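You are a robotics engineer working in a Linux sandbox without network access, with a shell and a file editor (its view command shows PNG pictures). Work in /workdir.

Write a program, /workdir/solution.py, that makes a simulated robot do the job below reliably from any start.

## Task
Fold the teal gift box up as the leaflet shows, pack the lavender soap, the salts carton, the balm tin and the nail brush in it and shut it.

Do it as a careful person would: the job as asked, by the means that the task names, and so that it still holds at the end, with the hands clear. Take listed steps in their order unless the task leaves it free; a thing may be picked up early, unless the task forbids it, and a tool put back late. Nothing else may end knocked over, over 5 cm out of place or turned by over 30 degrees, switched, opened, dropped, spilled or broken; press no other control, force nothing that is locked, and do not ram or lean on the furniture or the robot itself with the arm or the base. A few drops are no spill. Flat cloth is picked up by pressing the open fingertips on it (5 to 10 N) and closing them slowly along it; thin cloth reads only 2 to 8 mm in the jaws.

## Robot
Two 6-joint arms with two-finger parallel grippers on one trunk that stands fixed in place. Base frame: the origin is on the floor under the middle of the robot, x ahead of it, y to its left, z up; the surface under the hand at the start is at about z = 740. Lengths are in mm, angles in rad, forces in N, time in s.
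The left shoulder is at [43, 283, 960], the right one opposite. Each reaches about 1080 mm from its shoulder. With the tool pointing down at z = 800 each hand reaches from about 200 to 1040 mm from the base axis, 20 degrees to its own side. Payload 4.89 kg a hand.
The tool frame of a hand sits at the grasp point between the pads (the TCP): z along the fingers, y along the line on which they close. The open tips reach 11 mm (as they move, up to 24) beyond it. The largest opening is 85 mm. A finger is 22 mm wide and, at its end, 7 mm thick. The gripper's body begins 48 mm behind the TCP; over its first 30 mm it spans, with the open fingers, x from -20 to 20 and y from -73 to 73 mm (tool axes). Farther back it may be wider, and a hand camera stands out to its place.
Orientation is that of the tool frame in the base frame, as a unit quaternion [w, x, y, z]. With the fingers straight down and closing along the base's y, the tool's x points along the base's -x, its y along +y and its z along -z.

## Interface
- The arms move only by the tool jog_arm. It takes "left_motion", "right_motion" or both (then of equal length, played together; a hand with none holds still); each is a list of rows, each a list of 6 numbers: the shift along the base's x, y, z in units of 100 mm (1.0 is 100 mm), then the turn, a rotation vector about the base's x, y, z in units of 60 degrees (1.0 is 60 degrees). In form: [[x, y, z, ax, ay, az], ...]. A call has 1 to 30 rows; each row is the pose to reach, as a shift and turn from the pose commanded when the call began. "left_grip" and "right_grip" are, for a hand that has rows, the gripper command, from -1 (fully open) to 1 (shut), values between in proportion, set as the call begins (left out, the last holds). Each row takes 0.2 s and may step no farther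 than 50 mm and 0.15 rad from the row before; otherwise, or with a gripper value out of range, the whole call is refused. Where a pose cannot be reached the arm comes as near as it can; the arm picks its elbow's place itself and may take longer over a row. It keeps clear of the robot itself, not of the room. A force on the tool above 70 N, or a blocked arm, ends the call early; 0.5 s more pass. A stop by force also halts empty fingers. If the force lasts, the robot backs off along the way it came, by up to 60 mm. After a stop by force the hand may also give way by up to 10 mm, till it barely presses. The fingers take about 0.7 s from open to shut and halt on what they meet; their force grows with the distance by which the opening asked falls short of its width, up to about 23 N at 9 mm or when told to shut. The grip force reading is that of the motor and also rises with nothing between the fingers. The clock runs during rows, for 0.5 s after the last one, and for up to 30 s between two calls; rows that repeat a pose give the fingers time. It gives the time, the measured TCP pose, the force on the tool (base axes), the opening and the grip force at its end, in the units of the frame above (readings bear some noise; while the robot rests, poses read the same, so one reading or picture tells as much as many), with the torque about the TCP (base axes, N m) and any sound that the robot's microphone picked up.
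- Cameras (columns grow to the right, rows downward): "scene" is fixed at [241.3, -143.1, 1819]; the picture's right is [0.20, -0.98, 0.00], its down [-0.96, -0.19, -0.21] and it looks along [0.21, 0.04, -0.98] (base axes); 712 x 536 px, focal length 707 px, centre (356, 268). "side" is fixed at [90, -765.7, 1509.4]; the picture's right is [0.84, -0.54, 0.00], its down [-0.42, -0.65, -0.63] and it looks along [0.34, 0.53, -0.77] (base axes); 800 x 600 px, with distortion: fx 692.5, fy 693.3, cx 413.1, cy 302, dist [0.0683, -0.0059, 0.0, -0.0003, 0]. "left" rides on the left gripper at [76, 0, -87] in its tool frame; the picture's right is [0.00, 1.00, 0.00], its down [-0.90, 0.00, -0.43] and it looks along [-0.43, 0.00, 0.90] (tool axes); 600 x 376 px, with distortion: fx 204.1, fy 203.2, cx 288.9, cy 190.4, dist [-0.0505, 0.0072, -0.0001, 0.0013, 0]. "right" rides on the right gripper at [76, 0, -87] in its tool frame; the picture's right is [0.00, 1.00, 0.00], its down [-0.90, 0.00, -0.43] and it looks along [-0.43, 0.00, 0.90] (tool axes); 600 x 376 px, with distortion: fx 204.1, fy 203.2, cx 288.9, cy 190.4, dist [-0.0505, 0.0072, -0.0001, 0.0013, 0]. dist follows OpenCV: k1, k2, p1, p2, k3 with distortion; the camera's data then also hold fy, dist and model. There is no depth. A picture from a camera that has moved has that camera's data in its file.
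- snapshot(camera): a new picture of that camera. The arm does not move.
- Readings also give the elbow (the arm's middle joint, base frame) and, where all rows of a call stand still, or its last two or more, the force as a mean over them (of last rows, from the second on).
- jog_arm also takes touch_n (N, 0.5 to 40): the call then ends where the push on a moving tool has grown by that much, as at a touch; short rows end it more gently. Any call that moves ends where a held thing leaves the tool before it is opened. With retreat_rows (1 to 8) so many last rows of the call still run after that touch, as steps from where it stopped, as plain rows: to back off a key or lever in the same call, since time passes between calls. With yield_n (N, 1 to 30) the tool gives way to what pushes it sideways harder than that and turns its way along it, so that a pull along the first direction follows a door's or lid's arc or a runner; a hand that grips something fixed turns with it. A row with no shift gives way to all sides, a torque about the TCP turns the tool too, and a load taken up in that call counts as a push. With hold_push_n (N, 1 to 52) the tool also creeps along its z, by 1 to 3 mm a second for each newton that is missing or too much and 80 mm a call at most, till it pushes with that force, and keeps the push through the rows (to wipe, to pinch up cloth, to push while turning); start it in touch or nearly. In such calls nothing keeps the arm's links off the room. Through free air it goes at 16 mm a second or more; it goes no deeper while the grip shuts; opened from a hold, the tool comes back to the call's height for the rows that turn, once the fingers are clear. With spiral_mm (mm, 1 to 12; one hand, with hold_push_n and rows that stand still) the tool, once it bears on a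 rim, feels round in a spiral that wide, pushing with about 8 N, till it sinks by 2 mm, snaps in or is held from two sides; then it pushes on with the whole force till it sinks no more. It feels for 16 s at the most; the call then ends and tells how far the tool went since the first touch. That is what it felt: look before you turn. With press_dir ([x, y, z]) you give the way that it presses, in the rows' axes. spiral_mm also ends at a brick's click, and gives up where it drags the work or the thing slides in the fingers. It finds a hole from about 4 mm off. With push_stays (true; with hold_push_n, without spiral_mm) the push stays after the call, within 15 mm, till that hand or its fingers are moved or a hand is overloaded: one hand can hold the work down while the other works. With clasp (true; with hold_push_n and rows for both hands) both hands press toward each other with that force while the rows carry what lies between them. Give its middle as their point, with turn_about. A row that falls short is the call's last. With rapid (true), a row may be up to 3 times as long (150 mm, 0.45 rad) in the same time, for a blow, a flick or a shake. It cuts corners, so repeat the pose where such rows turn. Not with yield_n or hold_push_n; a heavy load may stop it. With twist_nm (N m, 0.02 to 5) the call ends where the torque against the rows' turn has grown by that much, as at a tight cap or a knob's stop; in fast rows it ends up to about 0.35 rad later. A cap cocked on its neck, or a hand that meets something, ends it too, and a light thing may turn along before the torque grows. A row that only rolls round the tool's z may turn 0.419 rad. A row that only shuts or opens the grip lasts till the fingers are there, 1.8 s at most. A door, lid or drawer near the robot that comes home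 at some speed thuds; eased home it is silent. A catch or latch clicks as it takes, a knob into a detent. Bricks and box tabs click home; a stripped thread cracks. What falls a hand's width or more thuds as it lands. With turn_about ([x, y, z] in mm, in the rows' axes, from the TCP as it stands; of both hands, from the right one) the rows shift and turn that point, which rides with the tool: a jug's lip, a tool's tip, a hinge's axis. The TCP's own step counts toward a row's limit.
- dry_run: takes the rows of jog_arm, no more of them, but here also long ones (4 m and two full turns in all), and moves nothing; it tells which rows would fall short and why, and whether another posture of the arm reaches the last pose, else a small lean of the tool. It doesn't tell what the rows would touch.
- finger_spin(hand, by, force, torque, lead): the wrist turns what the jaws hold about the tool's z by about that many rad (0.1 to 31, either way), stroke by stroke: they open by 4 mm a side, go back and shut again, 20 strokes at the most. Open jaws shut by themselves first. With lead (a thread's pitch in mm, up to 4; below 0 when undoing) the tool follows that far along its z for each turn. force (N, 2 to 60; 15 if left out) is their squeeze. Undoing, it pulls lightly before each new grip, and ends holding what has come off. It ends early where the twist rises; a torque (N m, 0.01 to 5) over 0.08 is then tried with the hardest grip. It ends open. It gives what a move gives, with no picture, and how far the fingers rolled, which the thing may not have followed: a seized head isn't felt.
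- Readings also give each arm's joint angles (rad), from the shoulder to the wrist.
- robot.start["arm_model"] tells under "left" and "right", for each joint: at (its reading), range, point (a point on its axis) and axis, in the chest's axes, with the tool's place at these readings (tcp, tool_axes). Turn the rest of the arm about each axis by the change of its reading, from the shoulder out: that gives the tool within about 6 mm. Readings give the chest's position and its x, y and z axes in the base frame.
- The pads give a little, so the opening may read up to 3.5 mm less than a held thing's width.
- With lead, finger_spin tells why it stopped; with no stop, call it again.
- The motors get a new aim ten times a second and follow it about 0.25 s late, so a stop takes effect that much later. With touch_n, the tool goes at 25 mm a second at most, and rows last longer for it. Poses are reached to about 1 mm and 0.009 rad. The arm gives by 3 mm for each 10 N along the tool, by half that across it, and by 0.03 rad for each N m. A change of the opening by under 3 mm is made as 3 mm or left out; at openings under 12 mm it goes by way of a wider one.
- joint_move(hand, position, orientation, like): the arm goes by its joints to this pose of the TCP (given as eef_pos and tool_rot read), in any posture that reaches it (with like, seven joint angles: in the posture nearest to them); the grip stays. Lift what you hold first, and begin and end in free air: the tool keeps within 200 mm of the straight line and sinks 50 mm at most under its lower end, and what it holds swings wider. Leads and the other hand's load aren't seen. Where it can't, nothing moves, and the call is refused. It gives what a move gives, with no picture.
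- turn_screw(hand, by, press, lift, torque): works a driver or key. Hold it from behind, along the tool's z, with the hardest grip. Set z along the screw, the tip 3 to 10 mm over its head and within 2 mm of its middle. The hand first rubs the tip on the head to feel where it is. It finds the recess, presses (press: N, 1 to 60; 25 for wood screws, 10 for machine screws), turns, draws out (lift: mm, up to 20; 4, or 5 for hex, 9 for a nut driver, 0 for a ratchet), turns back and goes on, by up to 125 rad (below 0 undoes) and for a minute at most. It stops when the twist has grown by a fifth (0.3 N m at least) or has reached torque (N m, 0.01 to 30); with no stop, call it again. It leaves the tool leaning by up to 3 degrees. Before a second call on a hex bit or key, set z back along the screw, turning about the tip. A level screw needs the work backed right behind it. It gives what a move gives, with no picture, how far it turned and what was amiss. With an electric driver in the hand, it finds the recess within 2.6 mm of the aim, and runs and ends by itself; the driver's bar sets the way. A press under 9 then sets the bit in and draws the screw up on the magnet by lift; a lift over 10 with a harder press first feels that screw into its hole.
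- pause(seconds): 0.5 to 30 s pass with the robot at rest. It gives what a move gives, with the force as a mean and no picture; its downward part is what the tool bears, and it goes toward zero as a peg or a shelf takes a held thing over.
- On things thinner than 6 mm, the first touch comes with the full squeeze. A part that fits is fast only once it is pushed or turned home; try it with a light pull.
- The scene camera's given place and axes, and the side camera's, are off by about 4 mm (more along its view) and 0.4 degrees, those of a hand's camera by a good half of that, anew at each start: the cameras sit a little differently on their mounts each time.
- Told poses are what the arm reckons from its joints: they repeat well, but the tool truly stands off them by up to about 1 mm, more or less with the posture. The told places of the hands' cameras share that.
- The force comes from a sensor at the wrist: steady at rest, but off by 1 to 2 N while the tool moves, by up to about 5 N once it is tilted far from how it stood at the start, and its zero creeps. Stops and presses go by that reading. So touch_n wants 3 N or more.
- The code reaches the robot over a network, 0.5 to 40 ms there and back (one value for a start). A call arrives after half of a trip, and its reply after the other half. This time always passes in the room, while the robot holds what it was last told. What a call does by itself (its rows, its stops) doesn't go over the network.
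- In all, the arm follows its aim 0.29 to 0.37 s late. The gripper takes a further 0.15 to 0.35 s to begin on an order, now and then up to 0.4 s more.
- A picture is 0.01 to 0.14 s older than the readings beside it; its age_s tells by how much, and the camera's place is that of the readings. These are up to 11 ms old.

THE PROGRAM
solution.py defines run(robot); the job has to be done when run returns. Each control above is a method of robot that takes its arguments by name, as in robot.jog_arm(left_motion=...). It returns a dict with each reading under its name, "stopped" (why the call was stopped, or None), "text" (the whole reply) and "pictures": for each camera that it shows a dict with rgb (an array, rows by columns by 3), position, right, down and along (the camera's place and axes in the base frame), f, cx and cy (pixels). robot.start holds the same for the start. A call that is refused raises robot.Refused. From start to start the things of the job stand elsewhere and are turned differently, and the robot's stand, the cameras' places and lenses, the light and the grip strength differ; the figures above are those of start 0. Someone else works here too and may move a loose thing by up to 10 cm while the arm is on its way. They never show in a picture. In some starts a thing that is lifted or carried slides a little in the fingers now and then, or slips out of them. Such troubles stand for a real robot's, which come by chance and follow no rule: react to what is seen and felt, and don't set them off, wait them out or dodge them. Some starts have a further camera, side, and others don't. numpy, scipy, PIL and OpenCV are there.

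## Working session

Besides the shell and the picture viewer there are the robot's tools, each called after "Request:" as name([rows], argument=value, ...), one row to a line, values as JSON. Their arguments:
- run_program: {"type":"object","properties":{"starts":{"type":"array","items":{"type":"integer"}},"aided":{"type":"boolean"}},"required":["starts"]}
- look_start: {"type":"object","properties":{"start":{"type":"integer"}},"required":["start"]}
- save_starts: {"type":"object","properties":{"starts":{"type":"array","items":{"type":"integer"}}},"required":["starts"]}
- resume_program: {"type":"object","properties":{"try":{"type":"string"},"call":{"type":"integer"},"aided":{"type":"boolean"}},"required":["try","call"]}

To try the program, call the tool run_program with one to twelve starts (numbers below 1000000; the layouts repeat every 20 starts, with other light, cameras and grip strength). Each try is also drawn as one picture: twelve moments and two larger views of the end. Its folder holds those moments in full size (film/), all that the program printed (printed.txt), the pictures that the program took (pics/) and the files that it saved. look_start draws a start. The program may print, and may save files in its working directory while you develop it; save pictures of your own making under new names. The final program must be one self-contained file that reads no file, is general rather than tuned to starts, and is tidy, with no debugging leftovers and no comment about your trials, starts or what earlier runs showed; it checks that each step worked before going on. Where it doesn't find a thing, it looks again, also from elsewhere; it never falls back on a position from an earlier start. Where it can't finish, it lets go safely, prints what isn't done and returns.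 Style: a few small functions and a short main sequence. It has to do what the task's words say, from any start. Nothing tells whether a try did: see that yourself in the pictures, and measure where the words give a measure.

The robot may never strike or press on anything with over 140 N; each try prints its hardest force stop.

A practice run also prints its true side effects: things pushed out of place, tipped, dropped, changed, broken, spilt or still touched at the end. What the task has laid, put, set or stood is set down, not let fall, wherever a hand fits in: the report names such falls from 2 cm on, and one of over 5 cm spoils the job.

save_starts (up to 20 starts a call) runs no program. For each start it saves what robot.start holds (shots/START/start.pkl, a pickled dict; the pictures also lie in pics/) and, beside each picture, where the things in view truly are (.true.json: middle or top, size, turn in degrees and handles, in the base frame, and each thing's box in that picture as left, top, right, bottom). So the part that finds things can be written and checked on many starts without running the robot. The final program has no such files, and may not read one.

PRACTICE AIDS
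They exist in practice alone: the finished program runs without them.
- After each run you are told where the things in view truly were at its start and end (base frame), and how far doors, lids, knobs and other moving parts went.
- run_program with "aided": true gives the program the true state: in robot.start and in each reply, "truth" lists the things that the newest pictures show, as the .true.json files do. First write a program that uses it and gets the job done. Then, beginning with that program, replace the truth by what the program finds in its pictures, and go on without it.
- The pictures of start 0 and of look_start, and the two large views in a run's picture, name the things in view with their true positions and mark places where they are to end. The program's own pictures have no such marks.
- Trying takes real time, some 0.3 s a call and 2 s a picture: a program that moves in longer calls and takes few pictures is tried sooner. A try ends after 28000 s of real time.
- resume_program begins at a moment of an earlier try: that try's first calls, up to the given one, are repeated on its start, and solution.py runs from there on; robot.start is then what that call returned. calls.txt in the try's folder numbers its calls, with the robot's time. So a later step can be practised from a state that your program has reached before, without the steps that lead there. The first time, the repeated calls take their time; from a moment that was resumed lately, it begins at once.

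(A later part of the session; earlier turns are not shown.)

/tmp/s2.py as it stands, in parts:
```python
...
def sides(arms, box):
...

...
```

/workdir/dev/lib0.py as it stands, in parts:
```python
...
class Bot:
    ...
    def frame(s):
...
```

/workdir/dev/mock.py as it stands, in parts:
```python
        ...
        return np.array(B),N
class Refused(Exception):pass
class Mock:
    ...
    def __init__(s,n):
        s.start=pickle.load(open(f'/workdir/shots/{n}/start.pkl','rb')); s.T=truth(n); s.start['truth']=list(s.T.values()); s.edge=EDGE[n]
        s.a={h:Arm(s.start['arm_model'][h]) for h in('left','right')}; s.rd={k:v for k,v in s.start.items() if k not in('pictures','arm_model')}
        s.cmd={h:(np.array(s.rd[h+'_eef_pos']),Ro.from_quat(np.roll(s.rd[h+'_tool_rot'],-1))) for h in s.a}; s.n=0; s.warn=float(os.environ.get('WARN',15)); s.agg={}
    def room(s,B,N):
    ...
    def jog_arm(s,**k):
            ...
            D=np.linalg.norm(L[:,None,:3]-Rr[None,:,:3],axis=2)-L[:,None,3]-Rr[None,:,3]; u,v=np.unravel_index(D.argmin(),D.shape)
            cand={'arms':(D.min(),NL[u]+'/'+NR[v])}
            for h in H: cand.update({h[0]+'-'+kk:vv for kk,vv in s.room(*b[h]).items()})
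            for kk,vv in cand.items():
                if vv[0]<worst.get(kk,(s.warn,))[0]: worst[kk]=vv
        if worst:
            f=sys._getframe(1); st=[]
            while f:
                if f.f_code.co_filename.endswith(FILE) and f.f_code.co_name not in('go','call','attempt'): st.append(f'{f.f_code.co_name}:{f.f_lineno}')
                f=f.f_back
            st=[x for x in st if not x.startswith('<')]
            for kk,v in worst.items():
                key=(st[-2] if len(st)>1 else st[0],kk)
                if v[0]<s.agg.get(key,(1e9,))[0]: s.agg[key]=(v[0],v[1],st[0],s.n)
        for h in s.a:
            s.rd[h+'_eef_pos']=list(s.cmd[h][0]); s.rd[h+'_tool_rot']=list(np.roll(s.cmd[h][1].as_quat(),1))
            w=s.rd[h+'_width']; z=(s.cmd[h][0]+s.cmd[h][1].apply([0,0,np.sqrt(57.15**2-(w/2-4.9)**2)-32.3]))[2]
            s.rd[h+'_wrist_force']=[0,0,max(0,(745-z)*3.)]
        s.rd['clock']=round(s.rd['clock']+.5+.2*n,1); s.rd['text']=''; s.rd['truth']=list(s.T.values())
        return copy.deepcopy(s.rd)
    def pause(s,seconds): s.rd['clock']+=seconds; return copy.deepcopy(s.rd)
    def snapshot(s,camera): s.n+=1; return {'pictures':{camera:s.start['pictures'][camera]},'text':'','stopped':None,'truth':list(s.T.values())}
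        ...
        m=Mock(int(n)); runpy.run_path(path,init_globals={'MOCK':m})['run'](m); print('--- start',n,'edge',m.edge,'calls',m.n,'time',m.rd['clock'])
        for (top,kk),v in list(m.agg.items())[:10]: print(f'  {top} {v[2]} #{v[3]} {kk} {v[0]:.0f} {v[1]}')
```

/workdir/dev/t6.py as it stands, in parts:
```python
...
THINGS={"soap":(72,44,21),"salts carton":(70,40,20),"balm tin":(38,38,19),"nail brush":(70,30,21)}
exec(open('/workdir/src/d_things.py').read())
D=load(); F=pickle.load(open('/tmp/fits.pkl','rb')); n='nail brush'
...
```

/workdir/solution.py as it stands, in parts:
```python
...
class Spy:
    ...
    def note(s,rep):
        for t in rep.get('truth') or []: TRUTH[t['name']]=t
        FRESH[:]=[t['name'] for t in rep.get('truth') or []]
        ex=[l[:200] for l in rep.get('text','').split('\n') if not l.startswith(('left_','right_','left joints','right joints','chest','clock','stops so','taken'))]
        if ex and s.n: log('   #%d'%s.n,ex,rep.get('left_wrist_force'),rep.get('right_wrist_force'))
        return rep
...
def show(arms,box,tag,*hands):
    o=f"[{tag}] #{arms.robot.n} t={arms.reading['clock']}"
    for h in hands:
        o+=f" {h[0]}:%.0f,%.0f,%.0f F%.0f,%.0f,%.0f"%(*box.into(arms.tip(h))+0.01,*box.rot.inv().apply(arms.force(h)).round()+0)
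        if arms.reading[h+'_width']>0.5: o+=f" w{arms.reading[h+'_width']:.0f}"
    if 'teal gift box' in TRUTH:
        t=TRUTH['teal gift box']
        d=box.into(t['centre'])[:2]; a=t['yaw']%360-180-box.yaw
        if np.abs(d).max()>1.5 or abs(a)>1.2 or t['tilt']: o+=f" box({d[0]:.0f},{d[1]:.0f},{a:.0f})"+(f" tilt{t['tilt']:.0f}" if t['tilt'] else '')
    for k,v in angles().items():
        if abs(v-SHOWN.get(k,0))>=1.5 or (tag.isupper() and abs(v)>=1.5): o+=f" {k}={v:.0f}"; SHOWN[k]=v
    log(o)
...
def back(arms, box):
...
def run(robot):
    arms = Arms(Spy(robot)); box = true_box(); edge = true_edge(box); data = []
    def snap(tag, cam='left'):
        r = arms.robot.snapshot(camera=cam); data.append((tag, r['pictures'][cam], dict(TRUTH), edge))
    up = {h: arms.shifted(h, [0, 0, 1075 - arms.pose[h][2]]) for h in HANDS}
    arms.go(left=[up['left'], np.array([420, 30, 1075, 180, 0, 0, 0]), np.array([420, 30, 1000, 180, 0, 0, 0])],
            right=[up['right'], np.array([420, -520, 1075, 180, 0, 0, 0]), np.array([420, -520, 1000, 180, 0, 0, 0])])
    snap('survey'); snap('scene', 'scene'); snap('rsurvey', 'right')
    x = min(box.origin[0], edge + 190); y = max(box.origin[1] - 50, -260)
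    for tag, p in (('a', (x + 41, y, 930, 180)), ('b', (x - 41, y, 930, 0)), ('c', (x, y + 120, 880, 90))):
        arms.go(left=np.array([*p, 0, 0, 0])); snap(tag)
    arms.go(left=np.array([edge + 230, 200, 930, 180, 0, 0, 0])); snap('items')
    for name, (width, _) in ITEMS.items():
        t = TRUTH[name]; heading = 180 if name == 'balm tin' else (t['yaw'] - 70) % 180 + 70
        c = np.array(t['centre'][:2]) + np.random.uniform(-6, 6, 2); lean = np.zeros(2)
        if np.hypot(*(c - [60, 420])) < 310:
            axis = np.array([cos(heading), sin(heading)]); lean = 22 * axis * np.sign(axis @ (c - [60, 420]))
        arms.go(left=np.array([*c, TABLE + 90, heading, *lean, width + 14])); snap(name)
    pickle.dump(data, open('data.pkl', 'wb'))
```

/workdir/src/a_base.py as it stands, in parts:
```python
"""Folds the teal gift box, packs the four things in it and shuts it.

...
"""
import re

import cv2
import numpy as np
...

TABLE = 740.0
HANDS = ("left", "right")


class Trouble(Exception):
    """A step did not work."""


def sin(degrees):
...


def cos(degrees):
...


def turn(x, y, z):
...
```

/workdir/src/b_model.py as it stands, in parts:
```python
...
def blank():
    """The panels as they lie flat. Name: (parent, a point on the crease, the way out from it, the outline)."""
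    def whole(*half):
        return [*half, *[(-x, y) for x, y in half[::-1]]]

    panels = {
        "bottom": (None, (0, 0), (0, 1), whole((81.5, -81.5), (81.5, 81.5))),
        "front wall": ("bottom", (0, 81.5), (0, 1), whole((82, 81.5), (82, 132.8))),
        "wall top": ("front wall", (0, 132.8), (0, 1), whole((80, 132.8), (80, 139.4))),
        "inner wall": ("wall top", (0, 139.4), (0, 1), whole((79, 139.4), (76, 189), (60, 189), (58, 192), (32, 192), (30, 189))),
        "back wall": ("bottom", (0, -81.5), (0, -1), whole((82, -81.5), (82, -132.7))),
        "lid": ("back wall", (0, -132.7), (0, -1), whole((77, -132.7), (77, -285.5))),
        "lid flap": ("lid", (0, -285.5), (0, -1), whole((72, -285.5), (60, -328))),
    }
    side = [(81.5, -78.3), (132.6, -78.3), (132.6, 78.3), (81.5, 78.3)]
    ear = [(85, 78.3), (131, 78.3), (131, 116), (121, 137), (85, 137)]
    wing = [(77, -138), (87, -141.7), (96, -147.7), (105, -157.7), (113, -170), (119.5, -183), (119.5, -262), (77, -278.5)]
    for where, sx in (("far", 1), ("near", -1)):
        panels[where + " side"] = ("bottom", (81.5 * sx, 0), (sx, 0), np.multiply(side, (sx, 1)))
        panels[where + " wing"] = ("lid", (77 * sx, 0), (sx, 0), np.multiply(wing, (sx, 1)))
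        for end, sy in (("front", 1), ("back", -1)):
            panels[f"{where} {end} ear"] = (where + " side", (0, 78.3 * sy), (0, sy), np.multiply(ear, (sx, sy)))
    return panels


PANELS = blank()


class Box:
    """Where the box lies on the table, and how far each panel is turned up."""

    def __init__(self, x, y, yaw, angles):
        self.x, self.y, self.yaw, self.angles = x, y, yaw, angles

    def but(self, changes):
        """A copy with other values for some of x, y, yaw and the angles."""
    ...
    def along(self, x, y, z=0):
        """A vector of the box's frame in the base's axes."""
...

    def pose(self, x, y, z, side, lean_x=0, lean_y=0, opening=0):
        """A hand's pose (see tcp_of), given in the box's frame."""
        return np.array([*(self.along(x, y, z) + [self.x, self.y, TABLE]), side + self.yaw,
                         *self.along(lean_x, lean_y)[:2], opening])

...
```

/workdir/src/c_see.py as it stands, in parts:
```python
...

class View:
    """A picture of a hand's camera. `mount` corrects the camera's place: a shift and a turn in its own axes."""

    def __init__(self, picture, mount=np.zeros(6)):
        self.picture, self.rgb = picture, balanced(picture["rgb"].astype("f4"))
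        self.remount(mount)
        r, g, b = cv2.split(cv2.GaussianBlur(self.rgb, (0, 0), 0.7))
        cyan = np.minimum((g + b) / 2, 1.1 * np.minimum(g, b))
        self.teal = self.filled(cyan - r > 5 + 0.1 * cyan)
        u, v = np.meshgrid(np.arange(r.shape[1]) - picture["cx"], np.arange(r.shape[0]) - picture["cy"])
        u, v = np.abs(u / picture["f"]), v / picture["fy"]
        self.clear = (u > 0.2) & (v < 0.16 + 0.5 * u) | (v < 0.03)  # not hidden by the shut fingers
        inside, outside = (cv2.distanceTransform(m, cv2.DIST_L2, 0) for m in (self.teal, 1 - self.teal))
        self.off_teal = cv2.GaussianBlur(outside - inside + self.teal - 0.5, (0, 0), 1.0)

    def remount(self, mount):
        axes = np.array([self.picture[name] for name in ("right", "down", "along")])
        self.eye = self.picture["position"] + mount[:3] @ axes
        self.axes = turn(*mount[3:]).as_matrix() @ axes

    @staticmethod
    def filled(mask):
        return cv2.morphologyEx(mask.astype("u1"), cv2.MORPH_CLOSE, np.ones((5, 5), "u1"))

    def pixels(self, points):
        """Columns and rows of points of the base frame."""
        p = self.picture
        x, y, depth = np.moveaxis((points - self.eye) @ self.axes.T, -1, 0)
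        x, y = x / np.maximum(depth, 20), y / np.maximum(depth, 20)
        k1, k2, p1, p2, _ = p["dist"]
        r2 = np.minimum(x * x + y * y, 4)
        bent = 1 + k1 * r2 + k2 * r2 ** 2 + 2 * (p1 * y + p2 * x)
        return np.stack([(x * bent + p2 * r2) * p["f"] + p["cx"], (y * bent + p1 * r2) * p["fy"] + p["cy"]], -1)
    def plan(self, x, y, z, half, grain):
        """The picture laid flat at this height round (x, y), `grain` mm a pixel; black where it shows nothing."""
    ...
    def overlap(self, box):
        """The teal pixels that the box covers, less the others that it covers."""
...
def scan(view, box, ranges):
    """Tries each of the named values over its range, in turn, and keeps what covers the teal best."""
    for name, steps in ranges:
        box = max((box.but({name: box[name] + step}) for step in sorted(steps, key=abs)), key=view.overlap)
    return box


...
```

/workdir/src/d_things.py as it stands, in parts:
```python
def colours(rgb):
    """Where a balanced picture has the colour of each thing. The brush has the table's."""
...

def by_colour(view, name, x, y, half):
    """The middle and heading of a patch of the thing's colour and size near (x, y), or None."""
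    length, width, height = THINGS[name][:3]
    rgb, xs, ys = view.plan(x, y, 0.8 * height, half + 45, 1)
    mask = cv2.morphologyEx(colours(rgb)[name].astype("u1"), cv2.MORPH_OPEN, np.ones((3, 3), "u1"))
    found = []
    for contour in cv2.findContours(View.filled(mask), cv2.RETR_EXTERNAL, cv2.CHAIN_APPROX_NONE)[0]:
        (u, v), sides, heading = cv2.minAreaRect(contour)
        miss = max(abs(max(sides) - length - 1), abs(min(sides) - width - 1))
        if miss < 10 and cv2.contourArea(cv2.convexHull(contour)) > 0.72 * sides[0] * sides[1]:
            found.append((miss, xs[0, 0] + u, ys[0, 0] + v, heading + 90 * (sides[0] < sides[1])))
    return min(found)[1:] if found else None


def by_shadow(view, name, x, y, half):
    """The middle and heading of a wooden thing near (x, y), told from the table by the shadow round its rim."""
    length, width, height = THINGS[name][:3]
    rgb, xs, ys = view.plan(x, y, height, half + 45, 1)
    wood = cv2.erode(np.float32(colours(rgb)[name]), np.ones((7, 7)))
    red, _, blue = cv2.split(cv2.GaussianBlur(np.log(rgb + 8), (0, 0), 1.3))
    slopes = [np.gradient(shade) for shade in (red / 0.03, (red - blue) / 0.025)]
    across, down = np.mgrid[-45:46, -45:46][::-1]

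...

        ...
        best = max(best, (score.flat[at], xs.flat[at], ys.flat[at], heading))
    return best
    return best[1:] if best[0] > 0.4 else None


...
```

```bash
cd /workdir && python3 - <<'EOF'
s=open('src/d_things.py').read()
s=s.replace("    return best\n    return best[1:] if best[0] > 0.4 else None","    return best[1:] if best[0] > 0.38 else None")
a=s.index('def by_colour'); b=s.index('def by_shadow')
s=s[:a]+'''def by_colour(view, name, x, y, half):
    """The middle and heading of a patch of the thing's colour and size near (x, y), or None."""
    length, width, height = THINGS[name][0]
    rgb, xs, ys = view.plan(x, y, 0.8 * height + 1, half + 45, 1)
    mask = cv2.morphologyEx(colours(rgb)[name].astype("u1"), cv2.MORPH_OPEN, np.ones((3, 3), "u1"))
    contours, tree = cv2.findContours(mask if name == "nail brush" else filled(mask), cv2.RETR_CCOMP, cv2.CHAIN_APPROX_NONE)
    found = []
    for i, contour in enumerate(contours):
        (u, v), sides, heading = cv2.minAreaRect(contour)
        miss = max(abs(max(sides) - length), abs(min(sides) - width))
        if tree[0, i, 3] < 0 and miss < 9 and cv2.contourArea(cv2.convexHull(contour)) > 0.72 * sides[0] * sides[1]:
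            found.append((miss, xs[0, 0] + u, ys[0, 0] + v, heading + 90 * (sides[0] < sides[1])))
    return min(found)[1:] if found else None


'''+s[b:]
s=s.replace("length, width, height = THINGS[name][:3]","length, width, height = THINGS[name][0]")
s=s.replace('"soap":','"lavender soap":')
open('src/d_things.py','w').write(s)

s=open('src/c_see.py').read()
s=s.replace('''    @staticmethod
    def filled(mask):
        return cv2.morphologyEx(mask.astype("u1"), cv2.MORPH_CLOSE, np.ones((5, 5), "u1"))

''','').replace('self.filled(','filled(')
s=s.replace('''class View:''','''def filled(mask):
    return cv2.morphologyEx(mask.astype("u1"), cv2.MORPH_CLOSE, np.ones((5, 5), "u1"))


class View:''')
s=s.replace('''        box = max((box.but({name: box[name] + step}) for step in sorted(steps, key=abs)), key=view.overlap)
''','''        step = max(steps, key=lambda step: view.overlap(box.but({name: box[name] + step})) - abs(step))
        box = box.but({name: box[name] + step})
''')
open('src/c_see.py','w').write(s)

s=open('src/b_model.py').read()
s=s.replace('''PANELS = blank()
''','''PANELS = blank()

THINGS = {  # length, width and height; its place in the box: x, y and heading
    "lavender soap": ((72, 44, 21), (29, 16, 90)),
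    "salts carton": ((70, 40, 20), (-31, 22, 180)),
    "balm tin": ((41, 41, 19), (30, -45, 90)),
    "nail brush": ((70, 30, 21), (-29, -35, 180)),
}
''')
open('src/b_model.py','w').write(s)
EOF
cat > src/e_move.py <<'EOF'


# ---------------------------------------------------------------- moving

def reach(opening):
    """How far the fingertips stand beyond the TCP at this opening."""
    return np.sqrt(57.15 ** 2 - (opening / 2 - 4.9) ** 2) - 32.3


def tcp_of(pose):
    """A pose is the fingertips' x, y and z, the side that the camera is on, the lean to +x and +y, the opening."""
    x, y, z, side, lean_x, lean_y, opening = pose
    rot = turn(-lean_y, lean_x, 0) * turn(0, 0, side - 180) * turn(0, 180, 0)
    return np.array([x, y, z]) - rot.apply([0, 0, reach(opening)]), rot


class Arms:
    """Moves the hands through lists of poses and keeps the last readings."""

    def __init__(self, robot):
        self.robot, self.reading = robot, robot.start
        self.aim, self.pose = {}, {}
        self.clicks, self.carrying, self.busy = 0, False, "left"
        for hand in HANDS:
            self.resync(hand, 180, self.width(hand))

    def width(self, hand):
        return self.reading[hand + "_width"]

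    def force(self, hand):
        return np.array(self.reading[hand + "_wrist_force"], float)

    def height(self, hand):
        return self.pose[hand][2] - TABLE

    def resync(self, hand, side, opening):
        """Takes the measured pose as the commanded one."""
        at, rot = np.array(self.reading[hand + "_eef_pos"]), Rotation.from_quat(np.roll(self.reading[hand + "_tool_rot"], -1))
        up = -rot.apply([0, 0, 1])
        lean = np.degrees(up[:2] / np.sinc(np.arccos(min(up[2], 1)) / np.pi))
        camera = (turn(-lean[1], lean[0], 0).inv() * rot).apply([1, 0, 0])
        side += (np.degrees(np.arctan2(camera[1], camera[0])) - side + 180) % 360 - 180
        self.aim[hand], self.pose[hand] = (at, rot), np.array([*(at - up * reach(opening)), side, *lean, opening])

    def rows(self, paths, step):
        """Cuts the paths of one or both hands into the same number of rows."""
        rows = {hand: [self.pose[hand]] for hand in paths}
        for i in range(max(map(len, paths.values()))):
            legs = {hand: (rows[hand][-1], path[min(i, len(path) - 1)]) for hand, path in paths.items()}
            count = max(max(np.linalg.norm((b - a)[:3]) / step, np.linalg.norm((b - a)[3:6]) / 7.8, 1)
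                        + (np.linalg.norm((b - a)[:3]) > 25) * abs(b - a)[6] / 100 for a, b in legs.values())
            for hand, (a, b) in legs.items():
                rows[hand] += list(np.linspace(a, b, int(np.ceil(count)) + 1)[1:])
        return {hand: poses[1:] for hand, poses in rows.items()}

    def jog(self, rows, opening, touch):
        """One call of jog_arm. Returns why it ended early, if it did."""
        call = {"touch_n": touch} if touch else {}
        for hand, poses in rows.items():
            at, rot = self.aim[hand]
            tcps = [tcp_of(pose) for pose in poses]
            call[hand + "_motion"] = [[*((p - at) / 100), *((r * rot.inv()).as_rotvec() * 3 / np.pi)] for p, r in tcps]
            call[hand + "_grip"] = max(-1.0, 1 - 2 * opening[hand] / 85)
        self.take(self.robot.jog_arm(**call))
        for hand, poses in rows.items():
            self.aim[hand], self.pose[hand], self.busy = tcp_of(poses[-1]), poses[-1], hand
        return self.reading["stopped"] or ("out of reach" if "out of reach" in self.reading["text"] else None)

    def go(self, step=40, touch=None, jolts=3, **paths):
        """Moves along the given poses, `step` mm a row. Returns True if a touch of `touch` N ended the move."""
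        rows = self.rows({hand: np.atleast_2d(path) for hand, path in paths.items()}, step)
        opening = {hand: poses[-1][6] for hand, poses in rows.items()}
        for first in range(0, min(map(len, rows.values())), 30):
            stop = self.jog({hand: poses[first:first + 30] for hand, poses in rows.items()}, opening, touch)
            if not stop:
                continue
            meant = dict(self.pose)
            for hand in HANDS:
                self.resync(hand, meant[hand][3], meant[hand][6])
            touched = "as much as was asked" in stop
            # Card that snaps down jolts the hand that holds it, and card that springs free counts as a lost thing.
            jolt = re.search(r"limit at 7[0-5] N", stop) or "left the tool" in stop and not self.carrying
            if not (touched or jolt and jolts):
                raise Trouble(stop)
            for hand in HANDS:
                if hand not in rows and np.linalg.norm((meant[hand] - self.pose[hand])[:3]) > 2:
                    self.go(3.5, None, jolts - 1, **{hand: meant[hand]})
            row = re.search(r"row (\d+)", stop)
            done = first + (int(row.group(1)) - 1 if row else 0)
            return touched or self.go(step, touch, jolts - 1, **{hand: poses[min(done, len(poses) - 1):] for hand, poses in rows.items()})
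        return False

    def take(self, reading):
        self.reading = reading
        self.clicks += sum(line.count("click") for line in reading["text"].split("\n") if line.startswith("heard"))

    def wait(self, seconds):
        self.take(self.robot.pause(seconds=seconds))

    def shifted(self, hand, shift, opening=0):
        """The hand's commanded pose, shifted along the base's axes and opened further."""
        return self.pose[hand] + np.r_[shift, 0, 0, 0, opening]

    def raised(self, hand, height):
        """The hand's commanded pose, at least this high over the table."""
        return self.shifted(hand, [0, 0, max(0, height - self.height(hand))])

    def let_go(self):
        """Sets down what is carried, and takes the hands off the card: the one that holds it down last."""
        if self.carrying:
            self.carrying = False
            self.go(left=self.shifted("left", [0, 0, 7 - self.height("left")]), touch=4)
        for hand in sorted(HANDS, key=lambda hand: hand != self.busy):
            if self.width(hand) > self.pose[hand][6] + 1.5:
                self.go(**{hand: [self.shifted(hand, [0, 0, 0], 18)] * 5})
            self.go(15, **{hand: self.raised(hand, 110)})
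EOF
cat > src/f_look.py <<'EOF'


# ---------------------------------------------------------------- looking

LOOKOUT = 225  # the fingertips' height for a look at the whole box


def slant(x, y, side):
    """The left hand's lean over (x, y): close to its shoulder the wrist has to stand farther out than the fingers."""
    return -25.0 * (np.hypot(x - 60, y - 420) < 305) * np.array([cos(side), sin(side)])


class Scene:
    """What the left hand's camera has shown: the table's edge, the box, and how the camera sits on its mount."""

    def __init__(self, arms):
        self.arms, self.mount, self.box = arms, np.zeros(6), None
        arms.go(**{hand: arms.raised(hand, 335) for hand in HANDS})  # over the leaflets
        arms.go(left=[380, 30, TABLE + 335, 180, 0, 0, 0], right=[420, -520, TABLE + 335, 270, 0, 0, 0])
        wide = self.snap(380, 30, 260)
        self.edge = table_edge(wide)
        flat = Box(self.edge + 160, -100, 0, dict.fromkeys(PANELS, 0.0))
        box = self.search(flat, (), wide)
        views = [self.over(box, 180), self.over(box, 0)]
        self.box, self.mount, _ = fit(views, box, POSE_DOUBTS, self.mount)
        self.view = views[0]
        for view in (wide, *views):
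            view.remount(self.mount)
        self.edge = table_edge(wide)

    def snap(self, x, y, height, side=180):
        """A picture taken with the shut fingers pointing at (x, y)."""
        lean = slant(x, y, side)
        pose = [*((x, y) + height * sin(lean)), TABLE + height, side, *lean, 0]
        self.arms.go(left=[self.arms.raised("left", height), pose, pose])
        return View(self.arms.robot.snapshot(camera="left")["pictures"]["left"], self.mount)

    def over(self, box, side=180):
        """A picture of the box from above, with the right hand out of the way."""
        x, y = box.x - 41 * cos(side), box.y - 50
        self.arms.go(left=[self.arms.raised("left", LOOKOUT), [x, y + 60, TABLE + LOOKOUT, self.arms.pose["left"][3], 0, 0, 0]],
                     right=[self.arms.raised("right", LOOKOUT), [max(box.x, 420), y - 270, TABLE + LOOKOUT, 270, 0, 0, 0]])
        return self.snap(x, y, LOOKOUT, side)

    def match(self, view, box, panels, far):
        """The box as the picture shows it, up to `far` mm from the given one and with these panels moved; or None."""
        shifts, turns = np.linspace(-far, far, 31), np.linspace(-far, far, 21) / 6
        bends = [(name, np.arange(-60 if "ear" in name else 0, 125, 5) - box[name]) for name in panels]
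        box = scan(view, box, [("y", shifts), ("x", shifts), ("yaw", turns)] * (2 if far > 60 else 1) + bends)
        doubts = {name: 15 if name in panels else 2 for name in PANELS if name in panels or box[name]}
        box, _, share = fit([view], box, {**POSE_DOUBTS, **doubts})
        return box if share > 0.55 else None

    def search(self, box, panels, view):
        """Looks for the box in this picture, then from other places over the table."""
        for y in (None, -130, -280, 30):
            view = view if y is None else self.snap(self.edge + 230, y, 260)
            found = self.match(view, box, panels, 45) or self.match(view, box, panels, 200)
            if found:
                self.view = view
                return found
        raise Trouble("the box was not seen")

    def look(self, expected):
        """Finds the box anew, with these panels thought to be at these angles."""
        box = self.box.but(expected)
        self.box = self.search(box, [name for name in expected if name in PANELS], self.over(box))

    def in_box(self, name):
        """Where the last picture shows this thing in the box, or None."""
        seen = by_colour(self.view, name, self.box.x, self.box.y, 55)
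        return seen if seen and np.abs(self.box.inward(*seen[:2])).max() < 80 else None

    def find(self, name):
        """The middle and heading of a thing on the table: looks from on high, then from right above it."""
        spot = by_shadow if name == "nail brush" else by_colour
        for y in (130, 300, 0, 430):
            for x in (self.edge + 100, self.edge + 210):
                seen = spot(self.snap(x + 76, y, 260), name, x + 30, y, 150)
                seen = seen and spot(self.snap(seen[0] + 30, seen[1], 130), name, *seen[:2], 45)
                if seen:
                    return seen
        raise Trouble(f"the {name} was not seen")
EOF
cat > src/g_fold.py <<'EOF'


# ---------------------------------------------------------------- folding

def press(arms, box, hand, pose, newtons, towards=(0, 0), **other):
    """Sets a fingertip on the card at this pose and presses. The other hand goes to its given pose on the way."""
    def at(up):
        return pose + [0, 0, up, 0, 0, 0, 0]

    arms.go(**{hand: at(75)}, **other)
    arms.go(**{hand: at(5)})
    wanted = arms.force(hand) + box.along(-towards[0], -towards[1], newtons)
    arms.go(3.5, **{hand: at(-newtons / 3)})
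    for _ in range(3):
        missing = wanted - arms.force(hand)
        if np.abs(missing).max() < max(2.5, newtons / 10):
            return
        arms.go(**{hand: arms.shifted(hand, -np.clip(missing, -15, 15) / [2.8, 2.8, 3.2])})
    if missing[2] > newtons / 2:
        raise Trouble("the finger found nothing to press on")


def hold(arms, box, hand, x, y, newtons, towards=(0, 0), lean_x=0, **other):
    """Holds the flat card down at (x, y), leaning away from the other hand."""
    side, lean_y = (90, 20) if hand == "left" else (270, -20)
    press(arms, box, hand, box.pose(x, y, 6.5, side, lean_x, lean_y), newtons, towards, **other)


def slide(scene, x, y):
    """Slides the open box under a fingertip of each hand until it lies square at (x, y)."""
    arms = scene.arms

    def tips(boxes, z):
        left = 20 if scene.box["front wall"] > 2 else 150
        return {"left": [box.pose(0, left, z, 150, 0, 8) for box in boxes],
                "right": [box.pose(20, -230, z + 1.5, 240, 10, 0) for box in boxes]}

    for _ in range(4):
        box = scene.box
        if abs(box.x - x) < 8 and abs(box.y - y) < 12 and abs(box.yaw) < 5:
            return
        way = [Box(*place, box.angles) for place in np.linspace((box.x, box.y, box.yaw), (x, y, 0), 7)]
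        arms.go(**tips([box], 80))
        arms.go(**tips([box], 13))
        arms.go(5, **tips([box], -1))
        arms.go(12, **tips(way[1:], -1))
        scene.look({"x": x, "y": y, "yaw": 0})
    raise Trouble("the box did not slide into place")


class Flap:
    """The paths of a fingertip round a panel that is to be turned up from the table."""

    def __init__(self, arms, box, name, hand, place, length, side, lean=(0, 0)):
        self.arms, self.box, self.hand = arms, box, hand
        self.place, self.way = np.array(place), np.array(PANELS[name][2])
        self.length, self.side, self.lean = length, side, np.array(lean)
        self.half = 11  # half the fingertip's thickness along the panel

    def at(self, out, z, lean=0, opening=0):
        """The fingertip's inner face `out` from the crease."""
        place = self.place + self.way * (out + self.half + opening / 2)
        return self.box.pose(*place, z, self.side, *(self.lean * lean), opening)

    def edge(self, angle, inset, below, lean=0, opening=0):
        """The fingertip at the free edge of the panel at this angle."""
        radius = self.length - inset
        return self.at(radius * cos(angle) + 1.5 * sin(angle), radius * sin(angle) - below, lean, opening)

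    def face(self, angle):
        """The fingertip on the outer face of the panel at this angle."""
        radius = self.length - 11
        return self.at(radius * cos(angle) + 1.5 * sin(angle), 3.5 + radius * sin(angle) - 1.5 * cos(angle), 1)

    def go(self, poses, step=40):
        self.arms.go(step, **{self.hand: poses})

    def prise(self, newtons, angle, below, bend=0):
        """Pushes on the free edge and lifts it by friction, then lets it drop. Tells whether it came along."""
        def load():
            return (self.arms.force(self.hand) - unloaded) @ self.box.along(*self.way)

        self.go(self.at(self.length + 7, 8))
        unloaded, inset = self.arms.force(self.hand), newtons / 2.4 if below > 0 else 2
        self.go([self.at(self.length + 7, -below), self.edge(0, inset, below)], 5)
        for _ in range(4):
            missing = newtons - load()
            if abs(missing) < 1.8:
                break
            inset += missing / 2.5
            self.go([self.edge(0, inset, below)] * 2, 5)
        angles = np.linspace(0, angle, int(angle * self.length / 160))[1:]
        way = [self.edge(a, inset + bend * a / angle, max(below - 0.5, 0)) for a in angles]
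        self.go(way + way[-1:] * 3)
        came = load() > 1.2
        self.go([self.edge(angle * share, -8, 0) for share in (1, 0.7, 0.4)], 15)
        return came


FLAPS = {  # hand, its place on the crease, the panel's length, camera's side, lean; bend; the holding finger's x, y, lean
    "far side": (("left", (81.5, 35), 51.1, 180, (0, 18)), 165, (0, -25, 0)),
    "near side": (("left", (-81.5, 35), 51.1, 0, (0, 18)), 165, (0, -25, 0)),
    "near wing": (("left", (-77, -195), 42.5, 0, (0, 18)), 165, (35, -240, 8)),
    "lid flap": (("right", (10, -285.5), 42.5, 270, (5, -15)), 153, (0, -190, 0)),  # left a little short, it locks the lid
    "far wing": (("right", (77, -225), 42.5, 180, (0, -18)), 165, (0, -165, 0)),
}


def other(hand):
    return HANDS[1 - HANDS.index(hand)]


def fold_flap(scene, name):
    """Prises a panel off the table and bends it so far over that it springs back to upright."""
    arms, box = scene.arms, scene.box
    spec, bend, (x, y, lean_x) = FLAPS[name]
    flap = Flap(arms, box, name, *spec)
    hold(arms, box, other(flap.hand), x, y, 40, 7 * flap.way, lean_x, **{flap.hand: flap.at(flap.length + 7, 80, 0.5)})
    flap.go(flap.at(flap.length + 7, 80))
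    if box[name] < 15 and not any(flap.prise(newtons, 33, 3) for newtons in (18, 18, 21, 15)):
        raise Trouble("its edge did not lift")
    flap.go(flap.at(flap.length + 6, 1.5), 15)
    flap.go([flap.edge(a, 4, 8) for a in (14, 20, 26, 32, 39, 46)] + [flap.edge(a, 3, 9, (a - 46) / 34) for a in (56, 68, 80)], 10)
    flap.go([flap.face(a) for a in np.linspace(90, bend, 8)], 10)
    arms.wait(5)
    flap.go([flap.face(a) for a in np.linspace(bend, 90, 5)] + [flap.at(25, flap.length - 9, 1), flap.at(25, 80, 1)], 20)


EARS = {  # the hand that turns it; the holding finger's x, y and lean
    "far back ear": ("right", (-30, 60, 0)),
    "far front ear": ("left", (0, -160, 0)),
    "near front ear": ("left", (45, -215, 10)),
    "near back ear": ("left", (45, -215, 10)),
}


def fold_ear(scene, name):
    """Pinches an ear and turns it in about its upright crease."""
    arms, box = scene.arms, scene.box
    hand, (x, y, lean_x) = EARS[name]
    sx, sy = 1 if "far" in name else -1, 1 if "front" in name else -1

    def at(angle, z=36, opening=0):
        return box.pose(sx * (81.5 - 40 * sin(angle)), sy * (78.3 + 40 * cos(angle)), z, 180 - sx * sy * (90 - angle), 0, 0, opening)

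    start = -10 if box[name] < 20 else 50
    hold(arms, box, other(hand), x, y, 24, lean_x=lean_x, **{hand: at(start, 80, 60)})
    arms.go(**{hand: at(start, 36, 60)})
    arms.go(**{hand: [at(start + 10)] * 6})
    arms.go(**{hand: [at(a) for a in np.linspace(start + 10, 154, 22)[1:]]})
    if not 1.5 < arms.width(hand) < 7:
        raise Trouble("it was not in the fingers")
    arms.wait(5)
    arms.go(**{hand: [at(a) for a in np.linspace(154, 90, 10)[1:]]})
    arms.go(**{hand: [at(90, 36, 26)] * 4 + [at(90, 80, 26)]})


def lift_front(scene, name):
    """Lifts the front wall in two goes: the first curls its edge off the table, the second gets under that."""
    arms, box = scene.arms, scene.box
    flap = Flap(arms, box, name, "left", (0, 81.5), 107.5, 90)
    hold(arms, box, "right", 0, -38, 32, (0, 3), left=flap.at(80, 80))
    flap.go([flap.at(80, 12), flap.at(120, 12)], 15)  # nudges aside whatever lies close to the edge
    flap.prise(12, 30, 3, 3.5)
    flap.prise(10, 60, -1, 1.5)


def lock_front(scene, name):
    """Stands the front wall up, wraps the inner wall over the ears and presses its tabs home."""
    arms, box = scene.arms, scene.box
    flap = Flap(arms, box, "front wall", "left", (0, 81.5), 107.5, 180)
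    flap.half = 7

    def astride(y, z, opening):
        return box.pose(0, y, z, 180, 0, 0, opening)

    hold(arms, box, "right", 0, -38, 28, (0, 3), left=flap.at(122, 100, opening=56))
    flap.go(flap.at(115, 26, opening=56), 20)
    if box["front wall"] < 45:
        flap.go([flap.edge(a, 3, 13, opening=56) for a in (24, 29, 35, 42, 50, 58, 66, 74, 82, 90)], 10)
    else:
        flap.go([flap.at(out, z, opening=56) for out, z in ((50, 26), (3, 40), (3, 91))], 10)
    flap.go([flap.at(1.5 * cos(a) - 44 * sin(a), 52.8 + 44 * cos(a) + 1.5 * sin(a), opening=56) for a in range(10, 91, 10)], 6)
    for a, r in ((0, 38), (20, 40), (40, 42), (57, 44)):
        flap.go(astride(102.9 - r * cos(a) - 1.5 * sin(a), 52.8 - r * sin(a) + 1.5 * cos(a), 56), 6)
    flap.go([astride(78.2, 12, 42)] * 4, 4)
    for outward in (0, 2, 4, 4):
        flap.go([astride(78.2 + outward, 10.5, 0)] * 6, 4)
        if arms.width("left") < 12.5:
            break
        flap.go([astride(78.2, 10, 36)] * 4, 4)
    if not 7.5 < arms.width("left") < 12.5:
        raise Trouble("the inner wall did not close on the ears")
    arms.wait(4)
    flap.go([astride(78.2, 12, 24)] * 4 + [astride(78.2, 75, 24)])
    flap.go([astride(77, 75, 0)] * 4 + [astride(77, 60, 0)])
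    for z in (51, 47, 44):
        flap.go(astride(77, z, 0), 2)
        if arms.clicks >= 2:
            break
    flap.go(astride(77, 90, 0))
    if not arms.clicks:
        raise Trouble("its tabs did not click home")


def raise_back(scene, name):
    """Takes the lid by its far wing and stands the back wall up. It springs half way back."""
    arms, box = scene.arms, scene.box

    def at(angle, opening=0, up=20):
        return box.pose(75, -81.5 - 140 * cos(angle) + up * sin(angle), 1.5 + 140 * sin(angle) + up * cos(angle), 90, -5, angle - 48, opening)

    start = box[name]
    hold(arms, box, "left", -35, 25, 25, lean_x=-8, right=box.pose(75, -260, 110 + 2 * start, 180, 0, -30))
    arms.go(right=[at(start, 50, 70), at(start, 50)])
    arms.go(right=[at(start)] * 6)
    if not 1.5 < arms.width("right") < 8:
        raise Trouble("the wing was not in the fingers")
    arms.go(right=[at(a) for a in np.linspace(start, 90, 24)[1:]])
    arms.wait(5)
    arms.go(right=[at(a) for a in np.linspace(90, 60, 8)[1:]])
    arms.go(right=[at(60, 20)] * 5 + [at(60, 20, 65)])
    arms.go(right=arms.raised("right", 240))
EOF
cat > src/h_pack.py <<'EOF'


# ---------------------------------------------------------------- packing and shutting

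def packed(scene, name):
    """Whether the thing lies in the box, clear of where the lid's wings and flap come down."""
    seen = scene.in_box(name)
    if not seen:
        return False
    length, width, _ = THINGS[name][0]
    c, s = (1, 0) if length == width else np.abs([cos(seen[2] - scene.box.yaw), sin(seen[2] - scene.box.yaw)])
    x, y = scene.box.inward(*seen[:2])
    return abs(x) + (c * length + s * width) / 2 < 74 and y + (s * length + c * width) / 2 < 66


def pack(scene, name):
    """Takes a thing across its width and sets it down at its place in the box."""
    arms, box = scene.arms, scene.box
    (length, width, _), (to_x, to_y, to_side) = THINGS[name]
    inside = scene.in_box(name)
    x, y, heading = inside or scene.find(name)
    side = (to_side if inside else 180) if length == width else (heading - 70) % 180 + 70
    lean = slant(x, y, side)
    play = 10 if inside else 20

    def at(z, opening):
        return [x, y, TABLE + z, side, *lean, opening]

    def to(z, opening):
        return box.pose(to_x, to_y, z, to_side, *(-np.hypot(*lean) * np.array([cos(to_side), sin(to_side)])), opening)

    def check_grip():
        if abs(arms.width("left") - width) > 3:
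            raise Trouble("it was not in the fingers")

    arms.go(left=[at(max(arms.height("left"), 110), width + play), at(45, width + play)], step=25)
    if arms.go(left=at(10 if inside else 7, width + play), touch=6) and arms.height("left") > 13:
        raise Trouble("a finger came down on it")
    arms.go(left=[at(arms.height("left"), width - 6)] * 6)
    check_grip()
    arms.carrying = True
    arms.go(25, left=[at(78, width - 6), to(78, width - 6)])
    check_grip()
    arms.go(15, left=to(48, width - 6))
    arms.go(left=to(9.5, width - 6), touch=4)
    arms.carrying = False
    arms.go(25, left=[to(arms.height("left"), width + 6)] * 5 + [to(110, width + 6)])


def shut(scene, name):
    """Brings the lid over with one finger, tucks its flap in with the other and presses it down."""
    arms, box = scene.arms, scene.box
    opening = 62

    def finger(y, z, lean):
        """The rear finger's inner tip at (y, z)."""
        return box.pose(22, y + opening / 2 * cos(lean), z + 2.8 - opening / 2 * sin(lean), 180, 15, lean, opening)

    def behind(angle):
        """Behind the lid's end, with the back wall at this angle."""
        return finger(-74.7 - 204 * cos(angle) - 1.5 * sin(angle), 204 * sin(angle) - 17.3, -20)

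    def on_lid(angle, out, lean):
        """On the lid, `out` from its crease, with the lid this far down from upright."""
        return finger(-81.5 + out * sin(angle) - 1.5 * cos(angle), 52.7 + out * cos(angle) + 1.5 * sin(angle), lean)

    def sweep(poses):
        if arms.go(right=poses, touch=14):
            raise Trouble("the lid caught on something")

    def tuck(out):
        """Draws the flap in and lowers it. Tells whether it went in behind the front wall."""
        sweep([on_lid(60, out + 25, -4), on_lid(60, out, -4)])
        free = arms.force("right")[2]
        sweep([on_lid(a, out, a - 64) for a in np.linspace(60, 73, 5)[1:]])
        caught = arms.go(right=on_lid(78, out, 14), touch=7)
        return not caught and arms.force("right")[2] - free < 5

    start = min(box["back wall"], 60)
    ready = behind(start) + np.r_[box.along(0, -12), 0, 0, 0, 0]
    press(arms, box, "left", box.pose(-38, 83, 58.5, 180, -24, 28), 16, right=box.pose(25, -260, 240, 180, 15, -20, opening))
    arms.go(right=[ready + [0, 0, 80, 0, 0, 0, 0], ready])
    sweep([behind(a) for a in np.linspace(start, 70, 9)] + [finger(-83 - 181 * cos(a), 1.5 + 181 * sin(a), -20) for a in (75, 80, 85, 90)])
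    sweep([on_lid(a, 128, max(-20, a - 64)) for a in np.linspace(0, 60, 14)[1:]])
    if not any(tuck(out) for out in (87, 80, 73)):
        raise Trouble("the flap did not go in behind the front wall")
    sweep([on_lid(78, 120, 10), on_lid(78, 120, -15)])
    arms.go(right=[on_lid(a, 120, -15) for a in np.linspace(78, 92.5, 8)[1:]], touch=14)
    arms.wait(6)
    arms.go(2, right=arms.shifted("right", [0, 0, 14]))
    arms.go(right=arms.raised("right", 150))
EOF
cat > src/i_main.py <<'EOF'


# ---------------------------------------------------------------- the job

def steps(edge):
    """The leaflet's steps: what to do, to what, where the box must lie for it, and the angles that result.
    The places leave table under the fingers, room to the leaflets, and both arms within their reach."""
    inner = edge + 161
    outer = np.clip(440, inner, edge + 204)
    walls, lid = -230, -115
    return [
        (fold_flap, "far side", (inner, walls), {"far side": 89, "far front ear": -30, "far back ear": -30}),
        (fold_flap, "near side", (inner, walls), {"near side": 89, "near front ear": -30, "near back ear": -30}),
        (fold_ear, "far back ear", (inner, walls), {"far back ear": 90}),
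        (fold_ear, "far front ear", (inner, walls), {"far front ear": 90}),
        (fold_ear, "near front ear", (outer, walls), {"near front ear": 90}),
        (fold_ear, "near back ear", (outer, walls), {"near back ear": 90}),
        (lift_front, "front wall", (outer, walls), {"front wall": 22, "wall top": 5, "inner wall": 3}),
        (lock_front, "inner wall", (outer, walls), {"front wall": 90, "wall top": 81, "inner wall": 99}),
        (fold_flap, "near wing", (outer, lid), {"near wing": 92}),
        (fold_flap, "lid flap", (inner, lid), {"lid flap": 85}),
        (fold_flap, "far wing", (inner, lid), {"far wing": 92}),
        (raise_back, "back wall", None, {"back wall": 37}),
        *[(pack, name, None, {}) for name in THINGS],
        (shut, "lid", None, {"back wall": 90, "lid": 90}),
    ]


def worked(scene, action, name, angles):
    """Whether the last picture shows the step done."""
    box = scene.box
    if action is pack:
        return packed(scene, name)
    if action is lift_front:
        return 51 * sin(box[name]) + 56 * sin(box[name] + box["wall top"] + box["inner wall"]) > 30
    first = next(iter(angles))
    return box[first] > angles[first] - 20 and (action is not shut or box["back wall"] + box["lid"] > 172)


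def do(scene, action, name, place, angles):
    """Does a step, looks at the outcome, and does it again if need be."""
    for _ in range(5):
        trouble = None
        try:
            if place:
                slide(scene, *place)
            action(scene, name)
        except Trouble as error:
            trouble = error
            scene.arms.let_go()
        scene.look(angles)
        if worked(scene, action, name, angles) and (action is pack or not trouble):
            return
        print(f"The {name} is not done yet: {trouble or 'the picture does not show it in place'}.")
    raise Trouble(f"the {name} did not work out")


def run(robot):
    arms, todo = Arms(robot), steps(0)
    try:
        scene = Scene(arms)
        todo = steps(scene.edge)
        while todo:
            do(scene, *todo[0])
            todo.pop(0)
        print("The box is folded, packed and shut.")
    except (Trouble, robot.Refused) as error:
        print(f"Stopped: {error}. Not done: {', '.join(step[1] for step in todo)}.")
        with suppress(Trouble, robot.Refused):
            arms.let_go()
EOF
python3 - <<'EOF'
s=open('/workdir/src/a_base.py').read()
s=s.replace("import re\n","import re\nfrom contextlib import suppress\n")
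open('/workdir/src/a_base.py','w').write(s)
s=open('/workdir/src/b_model.py').read()
s=s.replace('''    def pose(self, x''','''    def inward(self, x, y):
        """A place on the table in the box's frame."""
        return turn(0, 0, -self.yaw).apply([x - self.x, y - self.y, 0])[:2]

    def pose(self, x''')
open('/workdir/src/b_model.py','w').write(s)
s=open('/workdir/src/f_look.py').read()
s=s.replace('''LOOKOUT = 225  # the fingertips' height for a look at the whole box
''','''LOOKOUT = 225  # the fingertips' height for a look at the whole box
POSE_DOUBTS = {"x": 30, "y": 30, "yaw": 10}
''')
open('/workdir/src/f_look.py','w').write(s)
EOF
cat > dev/tail.py <<'EOF'


# ================= DEBUG TAIL (not part of the final program) =================
import sys, time, pickle
np.set_printoptions(precision=1, suppress=True, linewidth=200)
LOG = open('log.txt', 'a')
def log(*a):
    LOG.write(' '.join(map(str, a)) + '\n'); LOG.flush()
TRUTH = {}; FRESH = []; SHOWN = {}; DATA = []; G = {}
TN = {n: 'teal gift box ' + n.replace('far ', 'left ').replace('near ', 'right ').replace(' wing', ' lid wing') for n in PANELS}
SH = {n: {'back wall': 'bw', 'front wall': 'fw', 'wall top': 'top', 'inner wall': 'iw', 'lid': 'lid', 'lid flap': 'flap', 'far wing': 'Fwg', 'near wing': 'Nwg'}.get(n) or n[0].upper() + ''.join(w[0] for w in n.split()[1:]) for n in PANELS}
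class Spy:
    def __init__(s, robot):
        s._r = robot; s.start = robot.start; s.n = 0; s.Refused = robot.Refused; s.note(robot.start)
    def note(s, rep):
        for t in rep.get('truth') or []: TRUTH[t['name']] = t
        FRESH[:] = [t['name'] for t in rep.get('truth') or []]
        ex = [l[:130] for l in rep.get('text', '').split('\n') if l and not l.startswith(('left_', 'right_', 'left joints', 'right joints', 'chest', 'clock', 'stops so', 'taken'))]
        if ex and s.n: log('   !#%d' % s.n, ex)
        return rep
    def __getattr__(s, name):
        def call(**kw):
            s.n += 1
            return s.note(getattr(s._r, name)(**kw))
        return call
def true_box():
    t = TRUTH.get('teal gift box')
    return t and Box(*t['centre'][:2], t['yaw'] % 360 - 180, {n: TRUTH.get(TN[n], {}).get('now', 0) for n in PANELS})
_go = Arms.go
def go(self, step=40, touch=None, jolts=3, **paths):
    try: return _go(self, step, touch, jolts, **paths)
    finally:
        f = sys._getframe(1)
        while f.f_code.co_name in ('go', 'sweep'): f = f.f_back
        box = getattr(G.get('scene'), 'box', None)
        if box and f.f_code.co_name not in ('snap', 'over'):
            o = f"  [{f.f_code.co_name}:{f.f_lineno}] #{self.robot.n}"
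            for h in HANDS:
                if h in paths or self.height(h) < 62:
                    r = Rotation.from_quat(np.roll(self.reading[h + '_tool_rot'], -1)); p = self.reading[h + '_eef_pos'] + r.apply([0, 0, reach(self.width(h))])
                    F = turn(0, 0, -box.yaw).apply(self.force(h)).round() + 0
                    o += f" {h[0]}:" + ("%.0f,%.0f,%.0f " % (*box.inward(*p[:2]) + .01, p[2] - TABLE) if h in paths else '') + "F%.0f,%.0f,%.0f" % tuple(F)
                    if self.width(h) > .5 and h in paths: o += f" w{self.width(h):.0f}"
            t = true_box()
            if t and 'MOCK' not in globals():
                d = box.inward(t.x, t.y); a = t.yaw - box.yaw
                if np.abs(d).max() > 2 or abs(a) > 1.2: o += f" box({d[0]:.0f},{d[1]:.0f},{a:.0f})"
                for n in PANELS:
                    if TN[n] in FRESH and abs(t[n] - SHOWN.get(n, 0)) >= 1.5: o += f" {SH[n]}={t[n]:.0f}"; SHOWN[n] = t[n]
            log(o)
Arms.go = go
_init, _match, _snap, _find, _inbox, _fit, _do = Scene.__init__, Scene.match, Scene.snap, Scene.find, Scene.in_box, fit, do
def init(self, arms):
    G['scene'] = self; _init(self, arms); t = true_box()
    log('EDGE', round(self.edge), 'mount', self.mount, 'box', np.array([self.box.x, self.box.y, self.box.yaw]), t and np.array([t.x, t.y, t.yaw]))
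def fit(*a):
    r = _fit(*a); G['share'] = r[2]; return r
def match(self, view, box, panels, far):
    t0 = time.time(); b = _match(self, view, box, panels, far); t = true_box()
    DATA.append(dict(kind='match', n=self.arms.robot.n, picture=view.picture, mount=self.mount, box=(box.x, box.y, box.yaw, box.angles), panels=panels, truth=t and (t.x, t.y, t.yaw, t.angles), things={n: TRUTH.get(n) for n in THINGS}))
    o = f"LOOK #{self.arms.robot.n} t={self.arms.reading['clock']} share {G['share']:.2f} far {far}"
    if b:
        o += " at %.0f,%.0f,%.0f" % (b.x - self.edge, b.y, b.yaw)
        if t: o += " err %.1f,%.1f,%.1f" % (b.x - t.x, b.y - t.y, b.yaw - t.yaw)
        for n in PANELS:
            if n in panels or t and TN[n] in FRESH and abs(b[n] - t[n]) > 6: o += f" {SH[n]}={b[n]:.0f}" + (f"/{t[n]:.0f}" + '?' * (TN[n] not in FRESH) if t else '')
    log(o); return b
def seen(kind, f):
    def wrapped(self, name):
        r = f(self, name); t = TRUTH.get(name)
        log(kind, name, r and np.array([*self.box.inward(*r[:2]), r[2] % 180]), 'err', r and t and np.array([r[0] - t['centre'][0], r[1] - t['centre'][1], (r[2] - t['yaw'] + 90) % 180 - 90]), t and ('true', self.box.inward(*t['centre'][:2]), t['centre'][2] - TABLE, t['tilt']))
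        return r
    return wrapped
def do(scene, action, name, *a):
    log('STEP', name, f"#{scene.arms.robot.n}"); _do(scene, action, name, *a)
def print(*a): log('SAY', *a); sys.stdout.write(' '.join(map(str, a)) + '\n')
Scene.__init__, Scene.match, Scene.find, Scene.in_box = init, match, seen('FIND', _find), seen('INBOX', _inbox)
if 'MOCK' in globals(): exec(open('/workdir/dev/mocktail.py').read())
_run = run
def run(robot):
    try: _run(Spy(robot))
    finally: pickle.dump(DATA, open('data.pkl', 'wb'))
EOF
cat > dev/mocktail.py <<'EOF'
class View:
    def __init__(s,*a): s.picture=None
    def remount(s,m): pass
def table_edge(v): return MOCK.edge+4.5
def _mm(self,view,box,panels,far):
    if self.box is None: return true_box()
    return box
Scene.match=_mm
def fit(views,box,d,mount=None): return box,mount,1
PACKED=set()
def by_colour(view,name,x,y,half):
    t=TRUTH[name]
    if half==55: return None
    return (*t['centre'][:2],t['yaw']) if max(abs(t['centre'][0]-x),abs(t['centre'][1]-y))<half else None
by_shadow=by_colour
def packed(scene,name): return True
def _width(self,hand):
    f=sys._getframe(1); n=f.f_code.co_name
    return 3 if n in('fold_ear','raise_back') else 9 if n=='lock_front' else f.f_locals['width'] if n=='check_grip' else self.reading[hand+'_width']
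Arms.width=_width
_force=Arms.force
def _f(self,hand):
    f=sys._getframe(1); n=f.f_code.co_name
    if n=='load': return f.f_locals['self'].box.along(*f.f_locals['self'].way)*f.f_back.f_locals['newtons']+f.f_locals['unloaded']
    if n=='press' and 'wanted' in f.f_locals: return f.f_locals['wanted']
    self.clicks=2
    return _force(self,hand)
Arms.force=_f
EOF
cat > build.sh <<'EOF'
#!/bin/bash
# ./build.sh [final]
cd /workdir
cat src/[a-i]_*.py > final.py
if [ "$1" = final ]; then cp final.py solution.py; else cat final.py dev/tail.py $1 > solution.py; fi
EOF
chmod +x build.sh; ./build.sh; wc -l final.py
python3 - <<'EOF'
s=open('/workdir/dev/mock.py').read()
s=s.replace("f.f_code.co_name not in('go','call','attempt')","f.f_code.co_name not in('go','call','attempt','jog','run','do','init','wrapped','sweep')")
s=s.replace("key=(st[-2] if len(st)>1 else st[0],kk)","key=(STEP(),kk)")
s=s.replace("class Refused(Exception):pass","""def STEP():
    f=sys._getframe(1)
    while f:
        if f.f_code.co_name=='do': return f.f_locals['name']
        f=f.f_back
    return 'init'
class Refused(Exception):pass""")
s=s.replace("list(m.agg.items())[:10]","list(m.agg.items())[:25]")
open('/workdir/dev/mock.py','w').write(s)
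EOF
time WARN=22 python3 dev/mock.py 0,10,7,2
```

```text
862 final.py
The box is folded, packed and shut.
--- start 0 edge 305 calls 262 time 537.0
  far side prise:563 #23 l-boat 13 w3
  far side prise:563 #23 l-gift 11 finger
The box is folded, packed and shut.
--- start 10 edge 205 calls 276 time 553.8
  far side prise:563 #23 l-boat 13 w3
  far side prise:563 #23 l-gift 11 finger
  near front ear press:491 #79 r-boat 21 body
  near back ear press:491 #90 r-boat 21 body
  near wing fold_flap:597 #144 arms 12 w2/upper
The box is folded, packed and shut.
--- start 7 edge 255 calls 284 time 568.6
  far side prise:563 #23 l-boat 13 w3
  far side prise:563 #23 l-gift 11 finger
  lavender soap pack:738 #210 l-boat 8 body
  lavender soap pack:738 #210 l-gift 15 finger
The box is folded, packed and shut.
--- start 2 edge 355 calls 266 time 546.8
  far side prise:563 #23 l-boat 13 w3
  far side prise:563 #23 l-gift 11 finger
  lavender soap pack:738 #196 l-boat 16 body
real	0m26.552s
user	0m26.298s
sys	0m0.224s
```

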